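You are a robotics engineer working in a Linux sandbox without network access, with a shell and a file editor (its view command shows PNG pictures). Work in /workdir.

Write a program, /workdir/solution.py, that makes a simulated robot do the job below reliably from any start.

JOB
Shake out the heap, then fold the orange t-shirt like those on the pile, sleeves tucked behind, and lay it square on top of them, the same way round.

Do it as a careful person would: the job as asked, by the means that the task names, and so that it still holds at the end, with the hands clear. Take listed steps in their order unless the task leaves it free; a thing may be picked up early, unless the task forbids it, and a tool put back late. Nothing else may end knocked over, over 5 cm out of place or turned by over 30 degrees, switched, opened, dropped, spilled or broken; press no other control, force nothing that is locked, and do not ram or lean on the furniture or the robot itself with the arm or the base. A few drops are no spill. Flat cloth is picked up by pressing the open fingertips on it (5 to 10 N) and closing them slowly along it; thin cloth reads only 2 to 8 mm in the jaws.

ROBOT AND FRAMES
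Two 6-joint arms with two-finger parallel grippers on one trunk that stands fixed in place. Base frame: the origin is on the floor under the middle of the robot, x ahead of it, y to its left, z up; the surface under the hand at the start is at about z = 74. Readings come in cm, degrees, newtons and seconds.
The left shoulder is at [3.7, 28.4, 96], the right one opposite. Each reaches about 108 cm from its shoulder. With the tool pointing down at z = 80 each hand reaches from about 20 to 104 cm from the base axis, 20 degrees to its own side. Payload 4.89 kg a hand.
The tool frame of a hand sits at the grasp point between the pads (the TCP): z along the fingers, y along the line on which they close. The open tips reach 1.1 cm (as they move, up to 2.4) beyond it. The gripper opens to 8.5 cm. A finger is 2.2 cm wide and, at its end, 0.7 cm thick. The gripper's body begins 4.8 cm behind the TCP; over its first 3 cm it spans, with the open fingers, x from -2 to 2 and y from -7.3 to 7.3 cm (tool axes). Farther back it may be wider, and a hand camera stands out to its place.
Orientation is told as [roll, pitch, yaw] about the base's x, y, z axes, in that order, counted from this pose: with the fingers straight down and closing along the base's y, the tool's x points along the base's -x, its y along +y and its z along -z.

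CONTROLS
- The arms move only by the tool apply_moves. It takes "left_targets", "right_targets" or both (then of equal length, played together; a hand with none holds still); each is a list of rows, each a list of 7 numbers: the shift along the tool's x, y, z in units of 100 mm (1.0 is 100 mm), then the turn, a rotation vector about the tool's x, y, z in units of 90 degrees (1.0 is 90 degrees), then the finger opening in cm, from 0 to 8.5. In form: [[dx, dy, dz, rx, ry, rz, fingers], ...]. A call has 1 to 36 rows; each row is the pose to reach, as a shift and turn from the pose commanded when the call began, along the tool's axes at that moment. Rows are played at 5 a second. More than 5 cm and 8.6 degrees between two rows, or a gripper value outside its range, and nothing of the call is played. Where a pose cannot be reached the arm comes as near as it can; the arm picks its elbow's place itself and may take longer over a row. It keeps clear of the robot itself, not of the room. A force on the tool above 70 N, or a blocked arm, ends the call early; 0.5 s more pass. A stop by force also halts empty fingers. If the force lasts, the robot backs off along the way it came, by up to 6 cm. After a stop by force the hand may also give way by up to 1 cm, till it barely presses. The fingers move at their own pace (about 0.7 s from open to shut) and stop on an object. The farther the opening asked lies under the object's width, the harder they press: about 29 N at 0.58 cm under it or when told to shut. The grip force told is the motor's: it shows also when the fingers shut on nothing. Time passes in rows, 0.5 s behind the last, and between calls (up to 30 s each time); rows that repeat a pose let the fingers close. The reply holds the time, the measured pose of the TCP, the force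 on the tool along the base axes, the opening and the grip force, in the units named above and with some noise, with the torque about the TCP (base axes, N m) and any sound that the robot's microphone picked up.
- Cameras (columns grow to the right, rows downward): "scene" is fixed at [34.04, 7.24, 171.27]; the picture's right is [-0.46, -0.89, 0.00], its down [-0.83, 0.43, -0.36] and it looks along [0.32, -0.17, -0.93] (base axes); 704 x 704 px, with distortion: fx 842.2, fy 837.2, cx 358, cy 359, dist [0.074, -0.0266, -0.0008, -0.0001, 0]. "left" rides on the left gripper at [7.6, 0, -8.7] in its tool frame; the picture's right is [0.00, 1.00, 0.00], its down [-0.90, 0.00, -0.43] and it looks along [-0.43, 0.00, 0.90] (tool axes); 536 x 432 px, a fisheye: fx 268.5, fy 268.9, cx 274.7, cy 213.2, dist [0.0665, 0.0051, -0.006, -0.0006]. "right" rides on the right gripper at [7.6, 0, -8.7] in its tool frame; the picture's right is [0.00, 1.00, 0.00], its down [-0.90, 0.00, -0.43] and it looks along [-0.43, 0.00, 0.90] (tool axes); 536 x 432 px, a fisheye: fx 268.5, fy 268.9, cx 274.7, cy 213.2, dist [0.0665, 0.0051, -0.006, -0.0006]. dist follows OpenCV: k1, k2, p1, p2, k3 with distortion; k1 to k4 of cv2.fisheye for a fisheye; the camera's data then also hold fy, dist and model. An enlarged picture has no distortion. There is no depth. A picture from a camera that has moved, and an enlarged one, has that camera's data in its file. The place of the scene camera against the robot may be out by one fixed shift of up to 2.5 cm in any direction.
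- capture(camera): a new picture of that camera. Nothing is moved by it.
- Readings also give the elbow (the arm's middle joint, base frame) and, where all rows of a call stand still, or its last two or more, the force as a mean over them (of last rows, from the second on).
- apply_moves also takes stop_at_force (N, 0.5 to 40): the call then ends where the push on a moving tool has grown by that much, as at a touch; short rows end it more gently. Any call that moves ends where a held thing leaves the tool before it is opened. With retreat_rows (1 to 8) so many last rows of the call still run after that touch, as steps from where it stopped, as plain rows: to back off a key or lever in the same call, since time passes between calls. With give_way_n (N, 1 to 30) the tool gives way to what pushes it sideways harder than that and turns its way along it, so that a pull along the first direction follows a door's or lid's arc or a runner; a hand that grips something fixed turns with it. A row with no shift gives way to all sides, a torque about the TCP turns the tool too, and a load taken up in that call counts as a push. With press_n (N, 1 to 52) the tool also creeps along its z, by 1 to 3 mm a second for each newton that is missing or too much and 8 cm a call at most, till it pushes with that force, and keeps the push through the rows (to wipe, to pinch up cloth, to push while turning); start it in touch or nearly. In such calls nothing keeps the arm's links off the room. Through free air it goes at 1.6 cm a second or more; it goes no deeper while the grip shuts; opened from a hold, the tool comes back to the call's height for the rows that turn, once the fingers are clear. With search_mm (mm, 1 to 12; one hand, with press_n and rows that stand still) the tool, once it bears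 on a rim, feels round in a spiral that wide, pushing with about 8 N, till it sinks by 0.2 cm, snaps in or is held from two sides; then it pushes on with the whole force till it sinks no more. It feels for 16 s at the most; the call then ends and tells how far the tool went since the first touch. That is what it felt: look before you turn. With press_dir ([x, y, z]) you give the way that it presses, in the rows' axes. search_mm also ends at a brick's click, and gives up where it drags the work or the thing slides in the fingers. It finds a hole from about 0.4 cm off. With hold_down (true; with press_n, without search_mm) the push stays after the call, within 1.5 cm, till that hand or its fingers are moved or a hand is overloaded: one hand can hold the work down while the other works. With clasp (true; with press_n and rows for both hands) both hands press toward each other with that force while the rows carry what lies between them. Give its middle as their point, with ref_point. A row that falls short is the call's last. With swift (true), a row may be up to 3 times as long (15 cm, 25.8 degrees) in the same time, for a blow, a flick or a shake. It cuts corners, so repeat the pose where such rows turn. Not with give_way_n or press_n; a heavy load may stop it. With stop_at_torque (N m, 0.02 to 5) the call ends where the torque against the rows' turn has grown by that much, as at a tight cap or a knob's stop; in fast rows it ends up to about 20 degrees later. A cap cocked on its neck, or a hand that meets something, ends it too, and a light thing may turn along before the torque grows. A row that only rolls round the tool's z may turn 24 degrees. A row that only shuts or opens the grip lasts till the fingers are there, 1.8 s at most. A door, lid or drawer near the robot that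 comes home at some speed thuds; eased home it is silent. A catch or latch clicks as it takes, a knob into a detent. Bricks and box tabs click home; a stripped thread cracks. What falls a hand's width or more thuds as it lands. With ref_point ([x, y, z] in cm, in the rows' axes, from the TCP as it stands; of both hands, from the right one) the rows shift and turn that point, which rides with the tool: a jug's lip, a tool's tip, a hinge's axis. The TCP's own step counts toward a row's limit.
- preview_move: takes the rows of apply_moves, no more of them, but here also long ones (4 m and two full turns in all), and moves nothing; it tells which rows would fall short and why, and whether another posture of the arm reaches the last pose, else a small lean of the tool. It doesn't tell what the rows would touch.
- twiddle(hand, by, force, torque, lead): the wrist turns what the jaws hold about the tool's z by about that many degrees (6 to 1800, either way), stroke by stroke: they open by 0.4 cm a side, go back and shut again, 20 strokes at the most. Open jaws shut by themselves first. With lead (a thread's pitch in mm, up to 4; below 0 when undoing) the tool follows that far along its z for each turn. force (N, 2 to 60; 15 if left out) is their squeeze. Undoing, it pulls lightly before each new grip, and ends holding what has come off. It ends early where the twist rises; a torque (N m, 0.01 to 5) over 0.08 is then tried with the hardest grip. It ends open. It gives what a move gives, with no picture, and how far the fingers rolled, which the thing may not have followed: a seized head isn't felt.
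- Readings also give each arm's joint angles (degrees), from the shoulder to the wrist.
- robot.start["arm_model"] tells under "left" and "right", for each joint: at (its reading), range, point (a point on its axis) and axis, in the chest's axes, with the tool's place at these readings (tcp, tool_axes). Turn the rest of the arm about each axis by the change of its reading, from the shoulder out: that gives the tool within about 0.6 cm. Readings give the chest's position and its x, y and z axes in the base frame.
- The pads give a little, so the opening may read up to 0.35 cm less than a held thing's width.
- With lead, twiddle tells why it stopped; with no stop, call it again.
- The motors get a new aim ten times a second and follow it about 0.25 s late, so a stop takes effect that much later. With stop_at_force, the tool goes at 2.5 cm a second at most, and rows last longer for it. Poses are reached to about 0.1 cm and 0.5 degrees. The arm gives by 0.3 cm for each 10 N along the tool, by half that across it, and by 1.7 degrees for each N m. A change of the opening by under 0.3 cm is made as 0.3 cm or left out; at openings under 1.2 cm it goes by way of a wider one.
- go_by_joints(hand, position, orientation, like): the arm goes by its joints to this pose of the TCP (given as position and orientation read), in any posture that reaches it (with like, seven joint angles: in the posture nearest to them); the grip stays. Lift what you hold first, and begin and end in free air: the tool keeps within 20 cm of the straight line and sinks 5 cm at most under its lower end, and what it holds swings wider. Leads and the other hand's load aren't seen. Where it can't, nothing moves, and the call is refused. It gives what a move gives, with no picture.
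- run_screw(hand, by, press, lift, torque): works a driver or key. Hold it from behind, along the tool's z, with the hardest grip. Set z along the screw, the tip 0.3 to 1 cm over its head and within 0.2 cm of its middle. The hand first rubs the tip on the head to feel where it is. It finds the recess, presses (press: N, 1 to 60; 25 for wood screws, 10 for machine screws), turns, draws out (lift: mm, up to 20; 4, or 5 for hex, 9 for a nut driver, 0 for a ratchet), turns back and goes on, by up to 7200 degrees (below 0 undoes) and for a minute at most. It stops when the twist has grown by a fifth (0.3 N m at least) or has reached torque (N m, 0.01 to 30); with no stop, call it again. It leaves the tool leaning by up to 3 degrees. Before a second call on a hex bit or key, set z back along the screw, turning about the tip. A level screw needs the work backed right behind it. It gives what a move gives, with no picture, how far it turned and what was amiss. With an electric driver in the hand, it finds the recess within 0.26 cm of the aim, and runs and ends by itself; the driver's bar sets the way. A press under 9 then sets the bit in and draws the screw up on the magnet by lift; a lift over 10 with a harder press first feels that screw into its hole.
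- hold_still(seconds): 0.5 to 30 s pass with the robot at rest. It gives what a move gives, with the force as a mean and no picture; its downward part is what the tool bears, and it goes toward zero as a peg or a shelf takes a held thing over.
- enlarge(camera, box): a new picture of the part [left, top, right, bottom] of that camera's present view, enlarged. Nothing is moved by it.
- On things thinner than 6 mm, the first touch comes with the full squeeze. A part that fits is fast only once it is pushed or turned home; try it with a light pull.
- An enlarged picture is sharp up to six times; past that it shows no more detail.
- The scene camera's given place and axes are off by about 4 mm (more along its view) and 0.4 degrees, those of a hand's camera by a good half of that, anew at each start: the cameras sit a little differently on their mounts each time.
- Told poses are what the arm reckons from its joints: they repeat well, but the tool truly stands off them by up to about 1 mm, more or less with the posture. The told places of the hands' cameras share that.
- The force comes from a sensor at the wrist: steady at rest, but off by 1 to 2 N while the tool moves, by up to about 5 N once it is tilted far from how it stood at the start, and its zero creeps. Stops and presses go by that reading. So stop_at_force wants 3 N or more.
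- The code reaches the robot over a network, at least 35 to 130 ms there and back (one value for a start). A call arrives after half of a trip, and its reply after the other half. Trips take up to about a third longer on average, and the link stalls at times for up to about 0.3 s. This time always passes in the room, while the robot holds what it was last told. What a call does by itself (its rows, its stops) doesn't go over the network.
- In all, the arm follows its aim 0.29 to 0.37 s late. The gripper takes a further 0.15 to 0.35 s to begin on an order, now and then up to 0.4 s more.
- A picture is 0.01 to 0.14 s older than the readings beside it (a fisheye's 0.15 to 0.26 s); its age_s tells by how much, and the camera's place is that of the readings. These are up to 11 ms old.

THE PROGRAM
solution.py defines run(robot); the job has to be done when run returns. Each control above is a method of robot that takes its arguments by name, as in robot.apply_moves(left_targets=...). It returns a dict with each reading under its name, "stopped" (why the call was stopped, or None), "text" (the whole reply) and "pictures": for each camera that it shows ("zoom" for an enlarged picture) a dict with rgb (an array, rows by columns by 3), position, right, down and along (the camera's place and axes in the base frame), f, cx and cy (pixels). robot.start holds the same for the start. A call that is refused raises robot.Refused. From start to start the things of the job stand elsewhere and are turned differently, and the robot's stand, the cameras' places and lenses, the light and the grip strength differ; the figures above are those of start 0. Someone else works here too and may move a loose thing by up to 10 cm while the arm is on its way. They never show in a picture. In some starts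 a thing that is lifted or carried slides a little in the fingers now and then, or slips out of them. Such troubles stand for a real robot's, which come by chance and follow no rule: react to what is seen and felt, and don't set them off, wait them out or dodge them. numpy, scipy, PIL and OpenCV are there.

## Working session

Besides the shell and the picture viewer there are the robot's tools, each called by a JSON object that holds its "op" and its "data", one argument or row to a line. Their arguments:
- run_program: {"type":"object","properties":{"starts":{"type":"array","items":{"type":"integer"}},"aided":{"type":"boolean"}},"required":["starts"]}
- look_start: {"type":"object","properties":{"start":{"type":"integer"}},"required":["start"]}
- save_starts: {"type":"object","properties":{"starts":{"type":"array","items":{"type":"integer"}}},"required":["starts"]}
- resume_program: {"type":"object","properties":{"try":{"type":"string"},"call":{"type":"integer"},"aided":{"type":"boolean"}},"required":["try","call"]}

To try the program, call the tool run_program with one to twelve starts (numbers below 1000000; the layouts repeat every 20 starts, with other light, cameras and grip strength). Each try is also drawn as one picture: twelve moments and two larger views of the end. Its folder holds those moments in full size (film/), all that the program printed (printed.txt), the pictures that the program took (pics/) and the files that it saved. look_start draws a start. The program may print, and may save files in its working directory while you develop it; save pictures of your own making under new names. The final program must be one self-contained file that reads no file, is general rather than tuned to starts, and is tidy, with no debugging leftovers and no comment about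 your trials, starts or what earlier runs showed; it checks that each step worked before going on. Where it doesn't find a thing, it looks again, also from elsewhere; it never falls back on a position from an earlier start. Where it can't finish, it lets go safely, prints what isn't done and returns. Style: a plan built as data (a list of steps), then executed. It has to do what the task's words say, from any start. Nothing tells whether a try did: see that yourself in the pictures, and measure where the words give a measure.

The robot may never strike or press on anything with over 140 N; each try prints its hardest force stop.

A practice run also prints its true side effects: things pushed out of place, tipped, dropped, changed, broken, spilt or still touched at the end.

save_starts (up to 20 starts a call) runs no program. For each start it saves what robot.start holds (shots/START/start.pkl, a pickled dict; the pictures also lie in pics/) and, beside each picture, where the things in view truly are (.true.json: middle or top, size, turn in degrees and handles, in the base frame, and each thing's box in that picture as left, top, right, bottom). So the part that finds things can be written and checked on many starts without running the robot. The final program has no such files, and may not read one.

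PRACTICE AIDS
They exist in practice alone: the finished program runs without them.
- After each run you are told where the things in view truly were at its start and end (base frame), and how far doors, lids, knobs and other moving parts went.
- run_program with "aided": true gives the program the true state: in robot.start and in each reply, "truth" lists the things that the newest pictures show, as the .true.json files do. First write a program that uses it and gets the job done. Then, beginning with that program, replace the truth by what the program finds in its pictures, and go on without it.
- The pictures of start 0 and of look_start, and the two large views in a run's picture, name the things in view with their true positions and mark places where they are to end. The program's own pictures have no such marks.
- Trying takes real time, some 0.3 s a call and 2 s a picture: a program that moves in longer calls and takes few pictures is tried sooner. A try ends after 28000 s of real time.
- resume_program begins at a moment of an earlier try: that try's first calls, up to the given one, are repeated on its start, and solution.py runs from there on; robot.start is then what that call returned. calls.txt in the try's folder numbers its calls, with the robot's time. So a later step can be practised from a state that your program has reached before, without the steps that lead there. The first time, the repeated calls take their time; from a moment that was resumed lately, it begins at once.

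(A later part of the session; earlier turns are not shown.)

View /tmp/w/a.png

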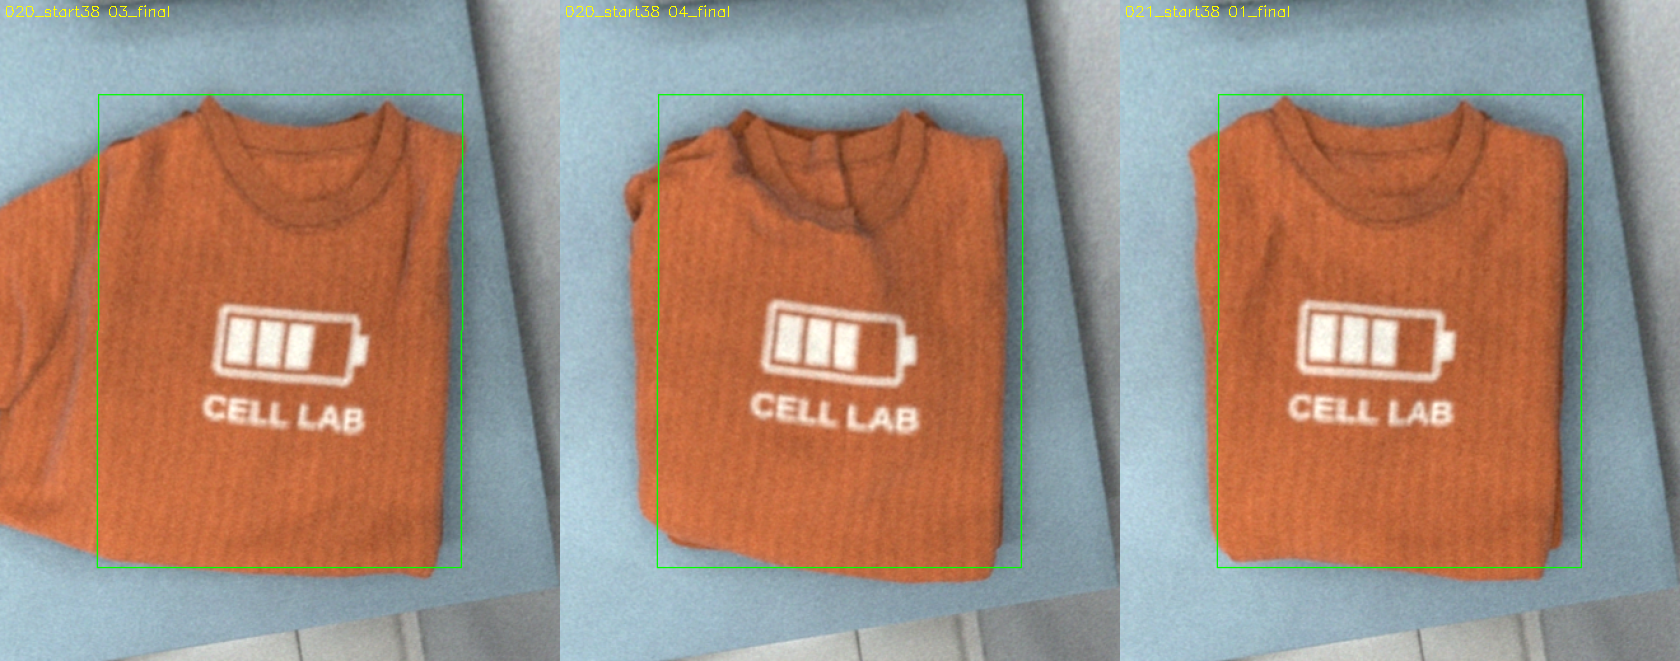

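```bash
cd /workdir/dev; wc -l src/*.py; cat src/d_job.py
```

```text
  103 src/a_base.py
  188 src/b_arms.py
  168 src/c_vision.py
  427 src/d_job.py
  886 total
# ---------------------------------------------------------------- the job

HEM_FOLD_EXTRA = -0.7
SIDE_FOLD_INSET = (1.3, 0.8)
SIDE_FOLD_DRAW = 1.5
NEAR_WIDER = 0
CARRY_HALF_SPAN, CARRY_SQUEEZE = 8.5, 3.0
CARRY_ROLL = {"left": 34, "right": 22}
CARRY_INSET, CARRY_OPENING = 3.0, 7.0
CARRY_END = 4.0
TOLERANCE, STICKING_OUT = 2.5, 1.5


class Job:
    """What is known of the table, the pile and the shirt, and the steps that work on them."""

    def __init__(self, robot):
        self.robot, self.room = robot, Room()
        self.arms = Arms(robot, self.room)
        self.clutter = self.pile = self.pile_picture = self.shirt = self.neck = self.fold_depth = None
        self.pile_top = TABLE_TOP + 4
        self.setbacks = 0
        self.last_round = False

    def insist(self, neat, complaint):
        """A flaw that is only untidy sets the work back as long as there is time to do it again."""
        if not neat and not self.last_round:
            raise Setback(complaint)

    # ------------------------------------------------------------ looking

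    def overviews(self):
        """Pictures of the whole table from both hands; more of them from another place on demand."""
        arms = self.arms
        for x, z in (42, 143), (50, 152):
            tips = {h: at((x, 18 * SIDE[h]), z) for h in HANDS}
            ways = arms.swing(tips, dict.fromkeys(HANDS, 0), WIDE_OPEN)
            arms.move({h: ways[h][:-1] + [arms.reach(h, tips[h], 0, WIDE_OPEN, (8, 0))] for h in HANDS}, settle=2)
            yield {h: self.robot.capture(camera=h)["pictures"][h] for h in HANDS}

    def enlarged(self, hand, picture, points, height):
        pixels = project(picture, np.c_[points, np.full(len(points), height)])
        last = np.subtract(picture["rgb"].shape[1::-1], 1)
        box = np.r_[np.maximum(pixels.min(0) - 18, 0), np.minimum(pixels.max(0) + 18, last)]
        return self.robot.enlarge(camera=hand, box=box.astype(int).tolist())["pictures"]["zoom"]

    def note_pile(self, picture):
        """Take the pile's place from a picture, if it lies free there."""
        boxes = folded_shirts(top_view(picture, self.pile_top - 0.8))
        if self.pile:
            boxes = [box for box in boxes if norm(box.middle - self.pile.middle) < 14
                     and abs(box.width - self.pile.width) + abs(box.length - self.pile.length) < 5]
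        if boxes:
            self.pile = max(boxes, key=lambda box: box.width * box.length)
            self.room.right = self.pile.corners[:, 1].max() + 2
            self.room.wall = self.pile.corners[:, 1].min() - 2.5
        return bool(boxes)

    def view_pile(self):
        """An enlarged picture of the pile from right above it."""
        arms, middle = self.arms, self.pile.middle
        arms.move({"left": [arms.reach("left", (42, 18, 135), 0, WIDE_OPEN)],
                   "right": [arms.reach("right", at(middle + (4, 7), 135), 0, WIDE_OPEN, (-8, 0))]}, settle=3)
        picture = self.robot.capture(camera="right")["pictures"]["right"]
        return self.enlarged("right", picture, middle + 1.4 * (self.pile.corners - middle), self.pile_top)

    def measure_pile(self):
        """Find the pile's outline and height exactly, from an overview and a picture from above it."""
        for pictures in self.overviews():
            self.note_pile(pictures["right"])
            picture = self.view_pile()
            self.pile_top = surface_height(pictures["right"], picture, self.pile)
            if self.note_pile(picture):
                self.pile_picture = picture
                return
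        raise Setback("the pile does not lie free")

    def find_shirt(self, thickness):
        """The outline of the shirt on the free part of the table, if it lies there."""
        height = TABLE_TOP + thickness / 2
        for pictures in self.overviews():
            self.note_pile(pictures["right"])
            free = (GRID[..., 1] > self.room.right - 1) & (GRID[..., 0] > self.room.near) & ~self.clutter
            left, right = (is_orange(top_view(pictures[h], height)) for h in HANDS)
            for rough in patches(left & grown(right, 1) & free, 100):
                picture = self.enlarged("left", pictures["left"], GRID[rough], height)
                for cloth in patches(is_orange(top_view(picture, height)) & grown(rough, 1), 50):
                    return Outline(cloth)
        return None

    def look(self, thickness=0.8):
        self.shirt = self.find_shirt(thickness)
        if not self.shirt:
            raise Setback("the shirt is not to be seen on the table")

    def find_on_pile(self):
        """The outline of what has come to lie on the pile since it was measured, if anything."""
        before, after = (warmth(top_view(p, self.pile_top + 0.8)) for p in (self.pile_picture, self.view_pile()))
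        around = self.pile.beyond(GRID) < 7
        change = after - before - np.median((after - before)[around & (after < 0) & (before < 0)])
        cloth = around & (after > 0.14) & (np.abs(change) > 0.018)
        solid = grown(grown(ndimage.binary_fill_holes(cloth), -0.5), 0.5)
        return next((Outline(patch) for patch in patches(solid, 100)), None)

    # ------------------------------------------------------------ handling cloth

    def close_on(self, poses):
        """From just above these poses, press the open fingertips on the cloth and shut them along it."""
        arms = self.arms
        for wider, force in (0, 7), (1.5, 10):
            poses = {h: pose.moved(opening=min(pose.opening + wider, WIDE_OPEN)) for h, pose in poses.items()}
            arms.move({h: [pose.moved((0, 0, z)) for z in [3] * (4 if wider else 1) + [1.2, 0]]
                       for h, pose in poses.items()})
            shares = [1, 0.8, 0.6, 0.4, 0.2, 0, 0, 0]
            arms.play({h: [pose.moved(0.08 * (-1) ** i * pose.axes[:, 0] + (0, 0, -0.25), share * pose.opening)
                           for i, share in enumerate(shares)] for h, pose in poses.items()}, press_n=force)
            poses = {h: pose for h, pose in poses.items() if not arms.holds(h)}
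            if not poses:
                return
            arms.move({h: [arms.pose(h).moved((0, 0, 3))] for h in poses})
        raise Setback("the fingers caught no cloth")

    def pinch(self, spots, opening=5.0, slack=35.0, turn_after=0.0, height=TABLE_TOP + 0.6, wider={}):
        """Pinch the cloth at each hand's (point, closing bearing); a hand without one waits aside."""
        arms = self.arms
        yaws, poses = dict.fromkeys(HANDS, 0), {}
        for h, (point, closing) in spots.items():
            yaws[h], poses[h] = arms.over(h, at(point, height), closing, opening + wider.get(h, 0), slack, turn_after)
        goal = {h: poses[h].tip + (0, 0, 16) if h in poses else at((36, 34 * SIDE[h]), 135) for h in HANDS}
        ways = arms.swing(goal, yaws, opening)
        arms.move({h: ways[h] + [poses[h].moved((0, 0, 7))] if h in poses else ways[h] for h in HANDS})
        self.close_on(poses)

    def shake(self, hands, depth):
        dips = [-depth, -depth, 0, 0] * 2
        self.arms.play({h: [self.arms.pose(h).moved((0, 0, dip)) for dip in dips] for h in hands}, swift=True)

    def let_go(self, ways, out=(0, 0), step=4.8):
        """Follow these ways, open the fingers, sweep out by so much to smooth the pinch away, and rise."""
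        self.arms.move(ways, step)
        sweep = [(0.05, 0), (0.12, 0), (0.2, 0), (1, 0.7), (1.25, 11)]
        self.arms.move({h: [way[-1].moved(at(share * np.array(out), rise), 4.5) for share, rise in sweep]
                        for h, way in ways.items()}, 4)

    def lane(self, half_width):
        """The y along which something of this half width is laid: clear of the pile and easy to reach."""
        return max(self.room.right + half_width + 2, 0)

    def shake_by_one_end(self, hand):
        """Let the pinched shirt hang from one hand, shake it, and trail it across the table. Returns where it ends."""
        arms, room, side = self.arms, self.room, SIDE[hand]
        own, other = (room.left - 12, room.right + 12)[::side]
        start, end = np.array([room.near + 16, own]), np.array([room.near + 60, other])
        base = arms.base[hand][:2]
        end = base + unit(end - base) * min(100, norm(end - base))
        arms.move({hand: [arms.pose(hand).moved((0, 0, 14)), arms.reach(hand, at(start, TABLE_TOP + 92), -30 * side)]})
        self.shake([hand], 12)
        self.let_go({hand: [arms.reach(hand, at(start, TABLE_TOP + 78)),
                            arms.reach(hand, at(end, TABLE_TOP + 2.5), -40 * side)]})
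        return end

    def take_two(self, spots, heading=0.0):
        """Pinch the left and the right hand's spot. Returns their distance and the yaws that face this heading."""
        across = spots[0][0] - spots[1][0]
        turn = wrap(heading + 90 - bearing(across))
        self.pinch(dict(zip(HANDS, spots)), turn_after=turn)
        return norm(across), {h: self.arms.yaw[h] + turn for h in HANDS}

    def spread(self, spots, stretch):
        """Hang the shirt from two spots, pull it taut between them, shake it, and lay it out toward the robot."""
        arms, room = self.arms, self.room
        span, yaws = self.take_two(spots)
        start_x, end_x = min(room.far - 10, 93), min(room.near + 6, 31)
        y = self.lane(39 if span > 55 else 31)
        hang = {h: at((start_x, y + SIDE[h] * (span / 2 - 1.5)), TABLE_TOP + 71) for h in HANDS}
        arms.move(arms.swing(hang, yaws, rise=9))
        taut = {h: [arms.pose(h).moved((0, SIDE[h] * stretch / 2, 0))] for h in HANDS}
        arms.move(taut, 0.5, stop_at_force=3)
        self.shake(HANDS, 8)
        tops = {h: arms.pose(h).moved((0, 0, -8)) for h in HANDS}
        self.let_go({h: [top] + arms.line(h, top.tip, (end_x, top.tip[1], TABLE_TOP + 1.5), 2)
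                     for h, top in tops.items()})
        self.look()

    def turn_round(self, spots):
        """Turn the shirt by its hem corners: a quarter turn, a change of hands, and another quarter turn."""
        arms, room = self.arms, self.room
        span, yaws = self.take_two(spots, -90)

        def tips(y, heading, height):
            frame = Frame(np.array([room.near + 34, y]), heading)
            return {h: at(frame.point(SIDE[h] * (span / 2 - 0.5), 0), TABLE_TOP + height) for h in HANDS}

        high, low, end = tips(-12, -65, 66), tips(max(room.right + 7, -26), -90, 26), tips(2, -90, 1.5)
        arms.move(arms.swing(high, {h: yaws[h] + 25 for h in HANDS}, rise=9))
        self.let_go({h: [arms.reach(h, low[h], yaws[h]), arms.reach(h, end[h])] for h in HANDS})
        self.look()
        self.spread([self.shirt.corner(end[h][:2] + (5 * SIDE[h], 8)) for h in ("right", "left")], 10)

    def hold_edge(self, frame, up, height, half_span):
        """Poses for both hands on a folded edge, tilted alike as far as reach demands, and the strain that is left."""
        arms = self.arms
        pitches, rolls = np.meshgrid(np.arange(-32, 85, 4), np.arange(0, 29, 4), indexing="ij")
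        tips, axes, strains, costs = {}, {}, {}, {}
        for h in HANDS:
            angles = np.c_[np.full(rolls.size, -90 * SIDE[h]), -CARRY_ROLL[h] - rolls.ravel(), -pitches.ravel()]
            tilts = Rotation.from_euler("zxy", angles, degrees=True)
            tips[h] = at(frame.point(SIDE[h] * half_span, up), height)
            axes[h] = (Rotation.from_euler("z", frame.heading, degrees=True) * tilts).as_matrix() @ TOOL_DOWN
            wrists = arms.wrist(h, tips[h], axes[h])[0]
            crowding = np.maximum(31 - norm((wrists - arms.base[OTHER[h]])[:, :2] - (0, 12 * SIDE[h])), 0)
            strains[h] = arms.strain(h, tips[h] + (0, 0, 2.5 * (height < TABLE_TOP + 3)), axes[h]) + crowding
            costs[h] = 1.5 * rolls + 100 * strains[h].reshape(rolls.shape)
        pitch = np.argmin(np.abs(pitches[:, 0]) + sum(cost.min(1) for cost in costs.values()))
        best = {h: pitch * rolls.shape[1] + costs[h][pitch].argmin() for h in HANDS}
        return {h: Pose(tips[h], axes[h][best[h]], 0.0) for h in HANDS}, sum(strains[h][best[h]] for h in HANDS)

    def edge_ways(self, stations):
        poses = [self.hold_edge(*station)[0] for station in stations]
        return {h: [pair[h] for pair in poses] for h in HANDS}

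    def put_down(self):
        """Lay whatever the hands hold on the free part of the table, and raise them open."""
        arms = self.arms
        poses = {h: arms.pose(h) for h in HANDS}
        holding = [h for h in HANDS if arms.holds(h) and poses[h].tip[2] > self.pile_top + 6]
        ways = {h: [pose.moved((0, 0, min(0, 125 - pose.tip[2])))] for h, pose in poses.items()}
        if holding:
            half_span = norm(poses["left"].tip - poses["right"].tip) / 2 - 1 if len(holding) == 2 else 10

            def tips(x, height):
                return {h: at((self.room.near + x, self.lane(35) + SIDE[h] * half_span), height) for h in HANDS}

            outward = {h: -90 * SIDE[h] if half_span < 15 else arms.yaw[h] for h in HANDS}
            arms.move(arms.swing(tips(55, TABLE_TOP + 70), outward, rise=10))
            ways = {h: [arms.reach(h, tip)] for h, tip in tips(18, TABLE_TOP + 4).items()}
        self.let_go(ways)

    # ------------------------------------------------------------ the steps

    def survey(self):
        room = self.room
        pictures = next((pictures for pictures in self.overviews() if self.note_pile(pictures["right"])), None)
        if not pictures:
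            raise Setback("no pile of folded shirts is to be seen")
        views = [top_view(pictures[h], TABLE_TOP) for h in HANDS]
        room.near, room.far = table_edges(views)
        starts = [GRID[thing][:, 1].min() for thing in patches(things_on_table(views[0], room), 4)]
        room.left = min([y for y in starts if y > room.right + 55] + [room.right + 90])
        self.clutter = grown(is_orange(views[0]) & (GRID[..., 1] >= room.left), 1.5)
        self.measure_pile()

    def shake_out(self):
        shirt = self.find_shirt(0.8)
        if shirt:
            spot = shirt.corner(shirt.farthest_from(shirt.middle), 2.5 + 2 * (self.setbacks % 3))
            hand, height = "left" if spot[0][1] > 0 else "right", TABLE_TOP + 0.8
        else:
            shirt = self.find_on_pile()
            if not shirt:
                raise Setback("the shirt is neither on the table nor on the pile")
            spot = shirt.corner(self.pile.point(7, 9), 0)[0], self.pile.heading + 90
            hand, height = "right", self.pile_top + 1.8
        self.pinch({hand: spot}, 6, height=height)
        end = self.shake_by_one_end(hand)
        self.look()
        spot = self.shirt.corner(self.shirt.farthest_from(end))
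        hand = "left" if spot[0][1] > 0 else "right"
        self.pinch({hand: spot})
        self.shake_by_one_end(hand)
        self.look()
        if norm(np.ptp(self.shirt.points, axis=0)) < 50:
            raise Setback("the shirt still lies in a heap")

    def open_up(self):
        first = self.shirt.farthest_from(self.shirt.middle)
        pair = [first, self.shirt.farthest_from(first)]
        for _ in range(4):
            self.spread([self.shirt.corner(point) for point in sorted(pair, key=bearing, reverse=True)], 22)
            shirt = self.shirt
            if shirt.hem():
                return
            apex = shirt.outermost(toward(0))
            nearer, farther = sorted((shirt.outermost(toward(a)) for a in (115, -115)), key=lambda p: norm(p - apex))
            straight_edge = shirt.gap(np.linspace(apex, nearer, 30)).max() < 3 and norm(apex - nearer) > 30
            pair = [apex, nearer if straight_edge else farther]
        raise Setback("the hem does not come free")

    def lay_flat(self):
        for _ in range(5):
            shirt = self.shirt
            guess = Frame(np.array([shirt.points[:, 0].max() - 1.5, shirt.middle[1]]), 0)
            self.neck, gap = shirt.fit([COLLAR, SHOULDER, [(HALF_BODY, -30), (HALF_BODY, -50)]], guess)
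            flat = gap < 0.8 and shirt.gap(self.neck.point(np.array([-18, 0, 18]), np.full(3, -56))).max() < 0
            if flat and shirt.shows_print(self.neck, 3):
                return
            hem = shirt.hem()
            if not hem or flat and shirt.shows_print(self.neck):
                break
            corners = sorted((hem.point(side * (HALF_BODY + 2), -2) for side in (1, -1)), key=bearing, reverse=True)
            turns_over = toward(hem.heading) @ toward(bearing(corners[0] - corners[1]) - 90) < 0
            spots = [shirt.corner(corner) for corner in corners]
            if flat or turns_over and shirt.shows_print(hem):
                self.turn_round(spots)
            else:
                self.spread(spots, 10)
        raise Setback("the shirt does not lie flat and face up")

    def find_folds(self, thickness):
        """Look at the shirt once its lower half is behind. Returns how far the fold lies below the neck."""
        self.look(thickness)
        shirt = self.shirt
        top = shirt.points[:, 0].max()
        guess = Frame(np.array([top - 1.5, self.neck.origin[1]]), 0)
        neck, gap = min((shirt.fit([COLLAR], Frame(guess.point(across, 0), 0)) for across in (-4, 0, 4)),
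                        key=lambda fit: fit[1])
        depth = -np.median(shirt.extents(neck, 1, np.arange(-10, 11))[:, 0])
        self.neck, _ = shirt.fit([COLLAR, [(0, -depth), (12, -depth)]], neck)
        if abs(depth - self.pile.length) > 6 or not shirt.shows_print(neck, 4):
            raise Setback("the fold came undone")
        self.insist(gap < 0.8, "the collar does not lie flat")
        return depth

    def fold_lower_half(self):
        arms, neck = self.arms, self.neck
        depth, y = self.pile.length + HEM_FOLD_EXTRA, self.lane(31)
        self.pinch({h: (neck.point(20 * SIDE[h], -depth), neck.heading) for h in HANDS}, 3.5, 0)
        ends = {h: at((37, y + 20.2 * SIDE[h]), TABLE_TOP + 1.5) for h in HANDS}
        hang = {h: ends[h] + (depth + 8, 0, depth + 1.5) for h in HANDS}
        arms.move({h: [arms.pose(h).moved((0, 0, 10)), arms.reach(h, hang[h], arms.yaw[h] - neck.heading)]
                   for h in HANDS}, settle=2)
        self.let_go({h: arms.line(h, hang[h], ends[h], 4) for h in HANDS}, (-4, 0), 3.5)
        self.neck = Frame(np.array([35 + depth, y]), 0)
        self.fold_depth = self.find_folds(1.2)
        self.insist(abs(self.fold_depth - depth) < TOLERANCE, "the fold is not at the pile's length")

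    def tuck_side(self, hand):
        """Fold one side with its sleeve behind; the hand of that side pinches at the lower fold."""
        arms, neck, side = self.arms, self.neck, SIDE[hand]
        out, up = side * neck.axes[0], neck.axes[1]
        upper, lower = self.pile.width / 2 - np.array(SIDE_FOLD_INSET)
        points = {OTHER[hand]: neck.point(side * upper, -6.5), hand: neck.point(side * lower, 3 - self.fold_depth)}
        self.pinch({h: (point, bearing(out)) for h, point in points.items()}, 3.5, 0, wider={hand: NEAR_WIDER})
        leans = {hand: -20 * out, OTHER[hand]: (0, 0)}
        hang = {h: at(point - 21 * out + SIDE_FOLD_DRAW * up, TABLE_TOP + 22) for h, point in points.items()}
        arms.move({h: arms.line(h, at(points[h], TABLE_TOP + 2), hang[h], 3, leans[h]) for h in HANDS}, 4)
        self.let_go({h: arms.line(h, hang[h], at(points[h] - 1.5 * out, TABLE_TOP + 2), 3, leans[h]) for h in HANDS},
                    4 * out, 3.5)
        self.fold_depth = self.find_folds(1.6)
        edge = (side * self.shirt.extents(self.neck, 0, np.arange(2 - self.fold_depth, -6))).max(1)
        self.insist(np.abs(edge - (upper + lower) / 2).max() < TOLERANCE, f"the {hand} side is not folded straight")

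    def lay_on_pile(self):
        arms = self.arms
        self.measure_pile()
        self.look(1.6)
        packet, pile, top = self.shirt.box(), self.pile, self.pile_top
        wide, hang = CARRY_HALF_SPAN, packet.length - 4
        poses = self.hold_edge(packet, CARRY_INSET, TABLE_TOP + 1.1, wide)[0]
        poses = {h: pose.moved(opening=CARRY_OPENING) for h, pose in poses.items()}
        arms.yaw = {h: -90 * SIDE[h] for h in HANDS}
        arms.move({h: [poses[h].moved((0, 4 * SIDE[h], 20)), poses[h].moved((0, 0, 7))] for h in HANDS})
        self.close_on(poses)

        for start, narrow in zip(np.linspace(hang + 2, hang - 6, 9), wide - CARRY_SQUEEZE * np.linspace(2, 0, 9).clip(0, 1)):
            if self.hold_edge(pile, start, top + hang + 2, narrow)[1] < 0.2:
                break
        over = np.r_[packet.point(0, hang), packet.heading], np.r_[pile.point(0, start), pile.heading]
        lift = [(packet, 7, TABLE_TOP + 8, wide), (packet, 21, TABLE_TOP + 22, narrow)]
        carry = [(Frame(place[:2], place[2]), 0, top + hang + 4, narrow) for place in np.linspace(*over, 6)[:-1]]
        arms.move(self.edge_ways(lift + carry + [(pile, start, top + hang + 2, narrow)]), 4, settle=3)
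        lay = [(pile, CARRY_END + share * (start - CARRY_END), top + 2.3 + height * (hang - 2.3), half_span)
               for share, height, half_span in [(1, 1, narrow), (0.6, 0.66, narrow), (0.3, 0.32, wide), (0, 0, wide)]]
        self.let_go(self.edge_ways(lay), -0.8 * pile.axes[1], 3)
        self.check_stack()

    def check_stack(self):
        pile, shirt = self.pile, self.find_on_pile()
        self.shirt = shirt
        if not shirt:
            raise Setback("the shirt does not lie on the pile")


@dataclass
class Step:
    name: str
    action: Callable
    arguments: tuple = ()


PLAN = [
    Step("find the table and the pile", Job.survey),
    Step("shake out the heap", Job.shake_out),
    Step("open the shirt until its hem is free", Job.open_up),
    Step("lay it flat and face up", Job.lay_flat),
    Step("fold the lower half behind", Job.fold_lower_half),
    Step("tuck the left side and sleeve behind", Job.tuck_side, ("left",)),
    Step("tuck the right side and sleeve behind", Job.tuck_side, ("right",)),
    Step("lay it square on the pile", Job.lay_on_pile),
]
RESTART_STEP = 1
MOST_SETBACKS = 12
LAST_ROUND_AFTER_S = 1500


def run(robot):
    job, index = Job(robot), 0
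    while index < len(PLAN):
        step = PLAN[index]
        try:
            step.action(job, *step.arguments)
            index += 1
        except Setback as setback:
            print(f"Could not {step.name}: {setback}")
            job.setbacks += 1
            for _ in range(3):
                try:
                    job.put_down()
                    break
                except Setback as trouble:
                    print(f"While letting go: {trouble}")
            if job.last_round or job.setbacks > MOST_SETBACKS:
                print("Not done: " + "; ".join(step.name for step in PLAN[index:]))
                return
            job.last_round = job.arms.state["clock"] > LAST_ROUND_AFTER_S
            index = min(index, RESTART_STEP)
    print("The shirt lies folded on the pile.")
```

```bash
cd /workdir/dev; cat src/a_base.py src/b_arms.py
```

```text
"""Shake out the heaped t-shirt, fold it like those on the pile and lay it square on top of them.

The shirt is folded face up. For each fold both hands pinch it on the fold line, lift it until the part
beyond the line hangs behind the rest, and lay it down again on that part.
Lengths are in cm and angles in degrees, in the robot's base frame.
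"""
import re
from dataclasses import dataclass
from typing import Callable

import cv2
import numpy as np
from scipy import ndimage
from scipy.optimize import least_squares
from scipy.spatial.transform import Rotation

HANDS = ("left", "right")
SIDE = {"left": 1, "right": -1}
OTHER = {"left": "right", "right": "left"}
TOOL_DOWN = np.diag([-1.0, 1.0, -1.0])
WIDE_OPEN = 8.5
EMPTY_JAWS = 0.1
TABLE_TOP = 74.0


class Setback(Exception):
    """A step did not have its effect."""


# ---------------------------------------------------------------- geometry

def norm(v):
    return np.linalg.norm(v, axis=-1)


def unit(v):
    return np.asarray(v) / (norm(v)[..., None] + 1e-9)


def bearing(v):
    return float(np.degrees(np.arctan2(v[1], v[0])))


def toward(angle):
    return np.array([np.cos(np.radians(angle)), np.sin(np.radians(angle))])


def wrap(angle, period=360.0):
    return (angle + period / 2) % period - period / 2


def at(xy, z):
    return np.array([xy[0], xy[1], z], float)


@dataclass
class Frame:
    """Level axes on a shirt: 'up' runs along the heading, from hem to collar, and 'across' to the left of it."""
    origin: np.ndarray
    heading: float

    @property
    def axes(self):
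        return np.array([toward(self.heading + 90), toward(self.heading)])

    def point(self, across, up):
        return self.origin + np.stack([across, up], -1) @ self.axes

    def local(self, points):
        return (points - self.origin) @ self.axes.T


@dataclass
class Box(Frame):
    """A folded shirt; the origin is the middle of its folded edge."""
    width: float
    length: float

    @property
    def middle(self):
        return self.point(0, self.length / 2)

    @property
    def corners(self):
        return self.point(np.array([1, -1, -1, 1]) * self.width / 2, np.array([0, 0, 1, 1]) * self.length)

    def beyond(self, points):
        """How far these points lie outside the box."""
        half = np.array([self.width, self.length]) / 2
        return (np.abs(self.local(points) - (0, half[1])) - half).max(-1)


@dataclass
class Room:
    """The table's edges (x), the wall behind the pile (y), and the free stretch (y) between pile and clutter."""
    near: float = 15.0
    far: float = 110.0
    wall: float = -90.0
    right: float = -60.0
    left: float = 60.0
    pile_top: float = TABLE_TOP + 4


# ---------------------------------------------------------------- arms

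def tip_length(opening):
    """How far the fingertips reach beyond the TCP at this opening."""
    return 2.4 - 5.715 * (1 - np.sqrt(1 - ((opening / 2 - 0.55) / 5.715) ** 2))


def tool_axes(yaw, leans):
    """Axes of a tool turned by yaw, then leaned (degrees along base x, y) away from straight down."""
    turns = Rotation.from_rotvec(np.c_[leans[:, 1], -leans[:, 0], np.zeros(len(leans))], degrees=True)
    return (turns * Rotation.from_euler("z", yaw, degrees=True)).as_matrix() @ TOOL_DOWN


@dataclass
class Pose:
    """Place of the fingertips, tool axes and finger opening."""
    tip: np.ndarray
    axes: np.ndarray
    opening: float

    @property
    def tcp(self):
        return self.tip - tip_length(self.opening) * self.axes[:, 2]

    def moved(self, shift=(0, 0, 0), opening=None):
        return Pose(self.tip + shift, self.axes, self.opening if opening is None else opening)

    def turn_to(self, other):
        return Rotation.from_matrix(self.axes.T @ other.axes).as_rotvec(degrees=True)

    def part_way(self, other, share):
        axes = self.axes @ Rotation.from_rotvec(share * self.turn_to(other), degrees=True).as_matrix()
        opening = float(np.clip(self.opening + share * (other.opening - self.opening), 0, WIDE_OPEN))
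        return Pose(self.tcp + share * (other.tcp - self.tcp) + tip_length(opening) * axes[:, 2], axes, opening)

    def row_to(self, other):
        shift = self.axes.T @ (other.tcp - self.tcp)
        return [*(shift / 10).tolist(), *(self.turn_to(other) / 90).tolist(), float(other.opening)]


class Arms:
    """Both arms, moved by fingertip poses."""
    UPPER_ARM, FOREARM, SIDE_OFFSET, WRIST_LINK, HAND_LENGTH = 42.5, 39.2, 13.4, 10.0, 26.5
    FOLDED, EASY, STRETCHED, CLEARANCE = 20.0, 78.5, 81.2, 3.8
    LEANS = np.array([(x, y) for x in range(-100, 101, 4) for y in range(-100, 101, 4) if np.hypot(x, y) <= 100])

    def __init__(self, robot, room):
        self.robot, self.room, self.state = robot, room, robot.start
        self.base = {h: np.add(robot.start["chest position"], (6, 42 * SIDE[h], 0)) for h in HANDS}
        self.grip = {h: min(self.state[h + "_opening"], WIDE_OPEN) for h in HANDS}
        self.yaw = {h: self.state[h + "_orientation"][2] for h in HANDS}

    def pose(self, hand):
        axes = Rotation.from_euler("xyz", self.state[hand + "_orientation"], degrees=True).as_matrix() @ TOOL_DOWN
        return Pose(self.state[hand + "_position"] + tip_length(self.grip[hand]) * axes[:, 2], axes, self.grip[hand])

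    def holds(self, hand):
        return self.grip[hand] == 0 and self.state[hand + "_opening"] > EMPTY_JAWS

    def wrist(self, hand, tip, axes):
        """For each of the tool axes: the wrist's centre, the forearm's end, and the step aside from there."""
        centre = tip - self.HAND_LENGTH * axes[:, :, 2]
        out = centre[:, :2] - self.base[hand][:2]
        azimuth = np.arctan2(out[:, 1], out[:, 0]) + SIDE[hand] * np.arcsin(np.minimum(self.SIDE_OFFSET / norm(out), 1))
        normal = np.c_[-np.sin(azimuth), np.cos(azimuth), np.zeros(len(axes))]
        aside = -SIDE[hand] * self.SIDE_OFFSET * normal
        return centre, centre - self.WRIST_LINK * unit(np.cross(axes[:, :, 2], normal)) - aside, aside

    def skeleton(self, hand, pose):
        """Points along an arm in this pose, and its thickness there."""
        centre, forearm, aside = (part[0] for part in self.wrist(hand, pose.tip, pose.axes[None]))
        base = self.base[hand]
        stretch, along = norm(forearm - base), unit(forearm - base)
        ahead = min((stretch ** 2 + self.UPPER_ARM ** 2 - self.FOREARM ** 2) / (2 * stretch), self.UPPER_ARM)
        elbow = base + ahead * along + np.sqrt(self.UPPER_ARM ** 2 - ahead ** 2) * unit((0, 0, 1) - along[2] * along)
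        joints = [(base, 7.5), (base + 1.15 * aside, 6.5), (elbow + aside, 6), (elbow, 6), (forearm, 4.5),
                  (forearm + aside, 4.5), (centre, 5), (pose.tip, 3)]
        joints = np.array([np.r_[point, radius] for point, radius in joints])
        balls = np.linspace(joints[:-1], joints[1:], 9).reshape(-1, 4)
        return balls[:, :3], balls[:, 3]

    def strain(self, hand, tip, axes, beside=None):
        """By how much each of the tool axes is out of reach or too near a wall, the table or the other hand's arm."""
        centre, forearm, aside = self.wrist(hand, tip, axes)
        stretch = norm(forearm - self.base[hand])
        excess = [stretch - self.STRETCHED, 0.05 * (stretch - self.EASY), self.FOLDED - stretch,
                  24 - norm((centre - self.base[hand])[:, :2]),
                  30 * (np.abs((unit(aside) * axes[:, :, 2]).sum(1)) - 0.87)]
        hand_parts = [(tip + axes @ (7.6, 0, -11.5), 3.5), (tip + axes @ (0, 5, -7.5), 4), (tip + axes @ (0, -5, -7.5), 4)]
        for point, radius in [(forearm, 7), (centre, 7)] + hand_parts:
            floor = np.where(point[:, 1] < self.room.right - 2, self.room.pile_top, TABLE_TOP)
            excess += [point[:, 0] + radius - self.room.far, self.room.wall + radius - point[:, 1],
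                       floor + radius - point[:, 2]]
        if beside:
            balls, radii = self.skeleton(OTHER[hand], beside)
            wrist_parts = [forearm, forearm + aside, (forearm + aside + centre) / 2, centre - 2 * axes[:, :, 2],
                           centre + 5 * axes[:, :, 2], centre + 12 * axes[:, :, 2]]
            for point, radius in [(point, 4.3) for point in wrist_parts] + hand_parts:
                excess.append(radius + self.CLEARANCE - (norm(point[:, None] - balls) - radii).min(1))
        return np.maximum(excess, 0).sum(0)

    def azimuth(self, hand, tip):
        return bearing(self.wrist(hand, tip, TOOL_DOWN[None])[2][0]) + 90 * SIDE[hand]

    def reach(self, hand, tip, yaw=None, opening=None, lean=(0, 0), beside=None):
        """A pose with the fingertips there, leaning off the wished lean no more than reach and room demand."""
        tip = np.asarray(tip, float)
        azimuth = self.azimuth(hand, tip)
        self.yaw[hand] = np.clip(self.yaw[hand] if yaw is None else yaw, azimuth - 150, azimuth + 150)
        axes = tool_axes(self.yaw[hand], self.LEANS)
        best = np.argmin(norm(self.LEANS - lean) + 100 * self.strain(hand, tip, axes, beside))
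        return Pose(tip, axes[best], self.grip[hand] if opening is None else opening)

    def line(self, hand, start, end, count, lean=(0, 0)):
        return [self.reach(hand, tip, lean=lean) for tip in np.linspace(start, end, count + 1)[1:]]

    def over(self, hand, tip, closing, opening, slack=0.0, turn_after=0.0):
        """Yaw and pose that set both fingertips level about this point, to close along that bearing."""
        easiest = self.azimuth(hand, tip) - turn_after / 2
        options = []
        for twist in np.linspace(-slack, slack, 7):
            yaw = easiest + wrap(closing + twist - 90 - easiest, 180)
            leans = np.arange(-48, 49, 4)[:, None] * toward(yaw)
            axes = tool_axes(yaw, leans)
            cost = norm(leans) + 100 * self.strain(hand, tip, axes) + 0.5 * abs(twist)
            options.append((cost.min(), yaw, Pose(tip, axes[cost.argmin()], opening)))
        return min(options, key=lambda option: option[0])[1:]

    def swing(self, goal, yaws, opening=None, rise=0.0):
        """Ways that take both hands to these points, turning about their middle so that they stay apart."""
        def describe(tips):
            across = tips["left"] - tips["right"]
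            return np.r_[(tips["left"] + tips["right"]) / 2, wrap(bearing(across) - 90), norm(across[:2]), across[2]]

        start = {h: self.pose(h).moved((0, 0, rise)) for h in HANDS}
        first, last, first_yaws = describe({h: start[h].tip for h in HANDS}), describe(goal), dict(self.yaw)
        count = int(max(abs(last[3] - first[3]) / 25, norm(last[:3] - first[:3]) / 45)) + 1
        ways = {h: [start[h]] if rise else [] for h in HANDS}
        for share in np.arange(1, count + 1) / count:
            now = first + share * (last - first)
            across = at(now[4] * toward(now[3] + 90), now[5])
            for h in HANDS:
                yaw = first_yaws[h] + share * (yaws[h] - first_yaws[h])
                ways[h].append(self.reach(h, now[:3] + SIDE[h] * across / 2, yaw, opening))
        return ways

    def play(self, rows, **options):
        """Play equally long lists of poses, one pose a row. Returns how many rows were used up."""
        targets = {h + "_targets": [self.pose(h).row_to(pose) for pose in poses] for h, poses in rows.items()}
        held = [h for h, poses in rows.items() if self.holds(h) and poses[-1].opening == 0]
        try:
            self.state = self.robot.apply_moves(**targets, **options)
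        except self.robot.Refused as refusal:
            raise Setback(f"a move was refused: {refusal}")
        ended = re.search(r"\brow (\d+)", self.state["text"])
        played = min(int(ended[1]) if ended else 36, *map(len, rows.values()))
        self.grip.update({h: poses[played - 1].opening for h, poses in rows.items()})
        if self.state["stopped"] and "stop_at_force" not in options:
            raise Setback(self.state["stopped"])
        if not all(map(self.holds, held)):
            raise Setback("the shirt slipped out of the fingers")
        return played

    def rows(self, ways, step):
        """The hands' ways cut into rows, in step with each other."""
        here = {h: self.pose(h) for h in ways}
        rows = {h: [] for h in ways}
        for k in range(max(map(len, ways.values()))):
            goal = {h: way[min(k, len(way) - 1)] for h, way in ways.items()}
            count = 1 + int(max(max(norm(goal[h].tcp - here[h].tcp) / step, norm(here[h].turn_to(goal[h])) / 8.2)
                                for h in ways))
            for h in ways:
                rows[h] += [here[h].part_way(goal[h], (i + 1) / count) for i in range(count)]
            here = goal
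        return rows

    def move(self, ways, step=4.8, settle=0, **options):
        """Take the hands through their lists of poses; after a row that falls short they go on with the next."""
        ways = {h: way + way[-1:] * settle for h, way in ways.items()}
        for _ in range(14):
            rows = self.rows(ways, step)
            played = self.play({h: poses[:36] for h, poses in rows.items()}, **options)
            ways = {h: poses[played:] for h, poses in rows.items()}
            if self.state["stopped"] or not any(ways.values()):
                return
        raise Setback("the arms cannot follow their way")
```

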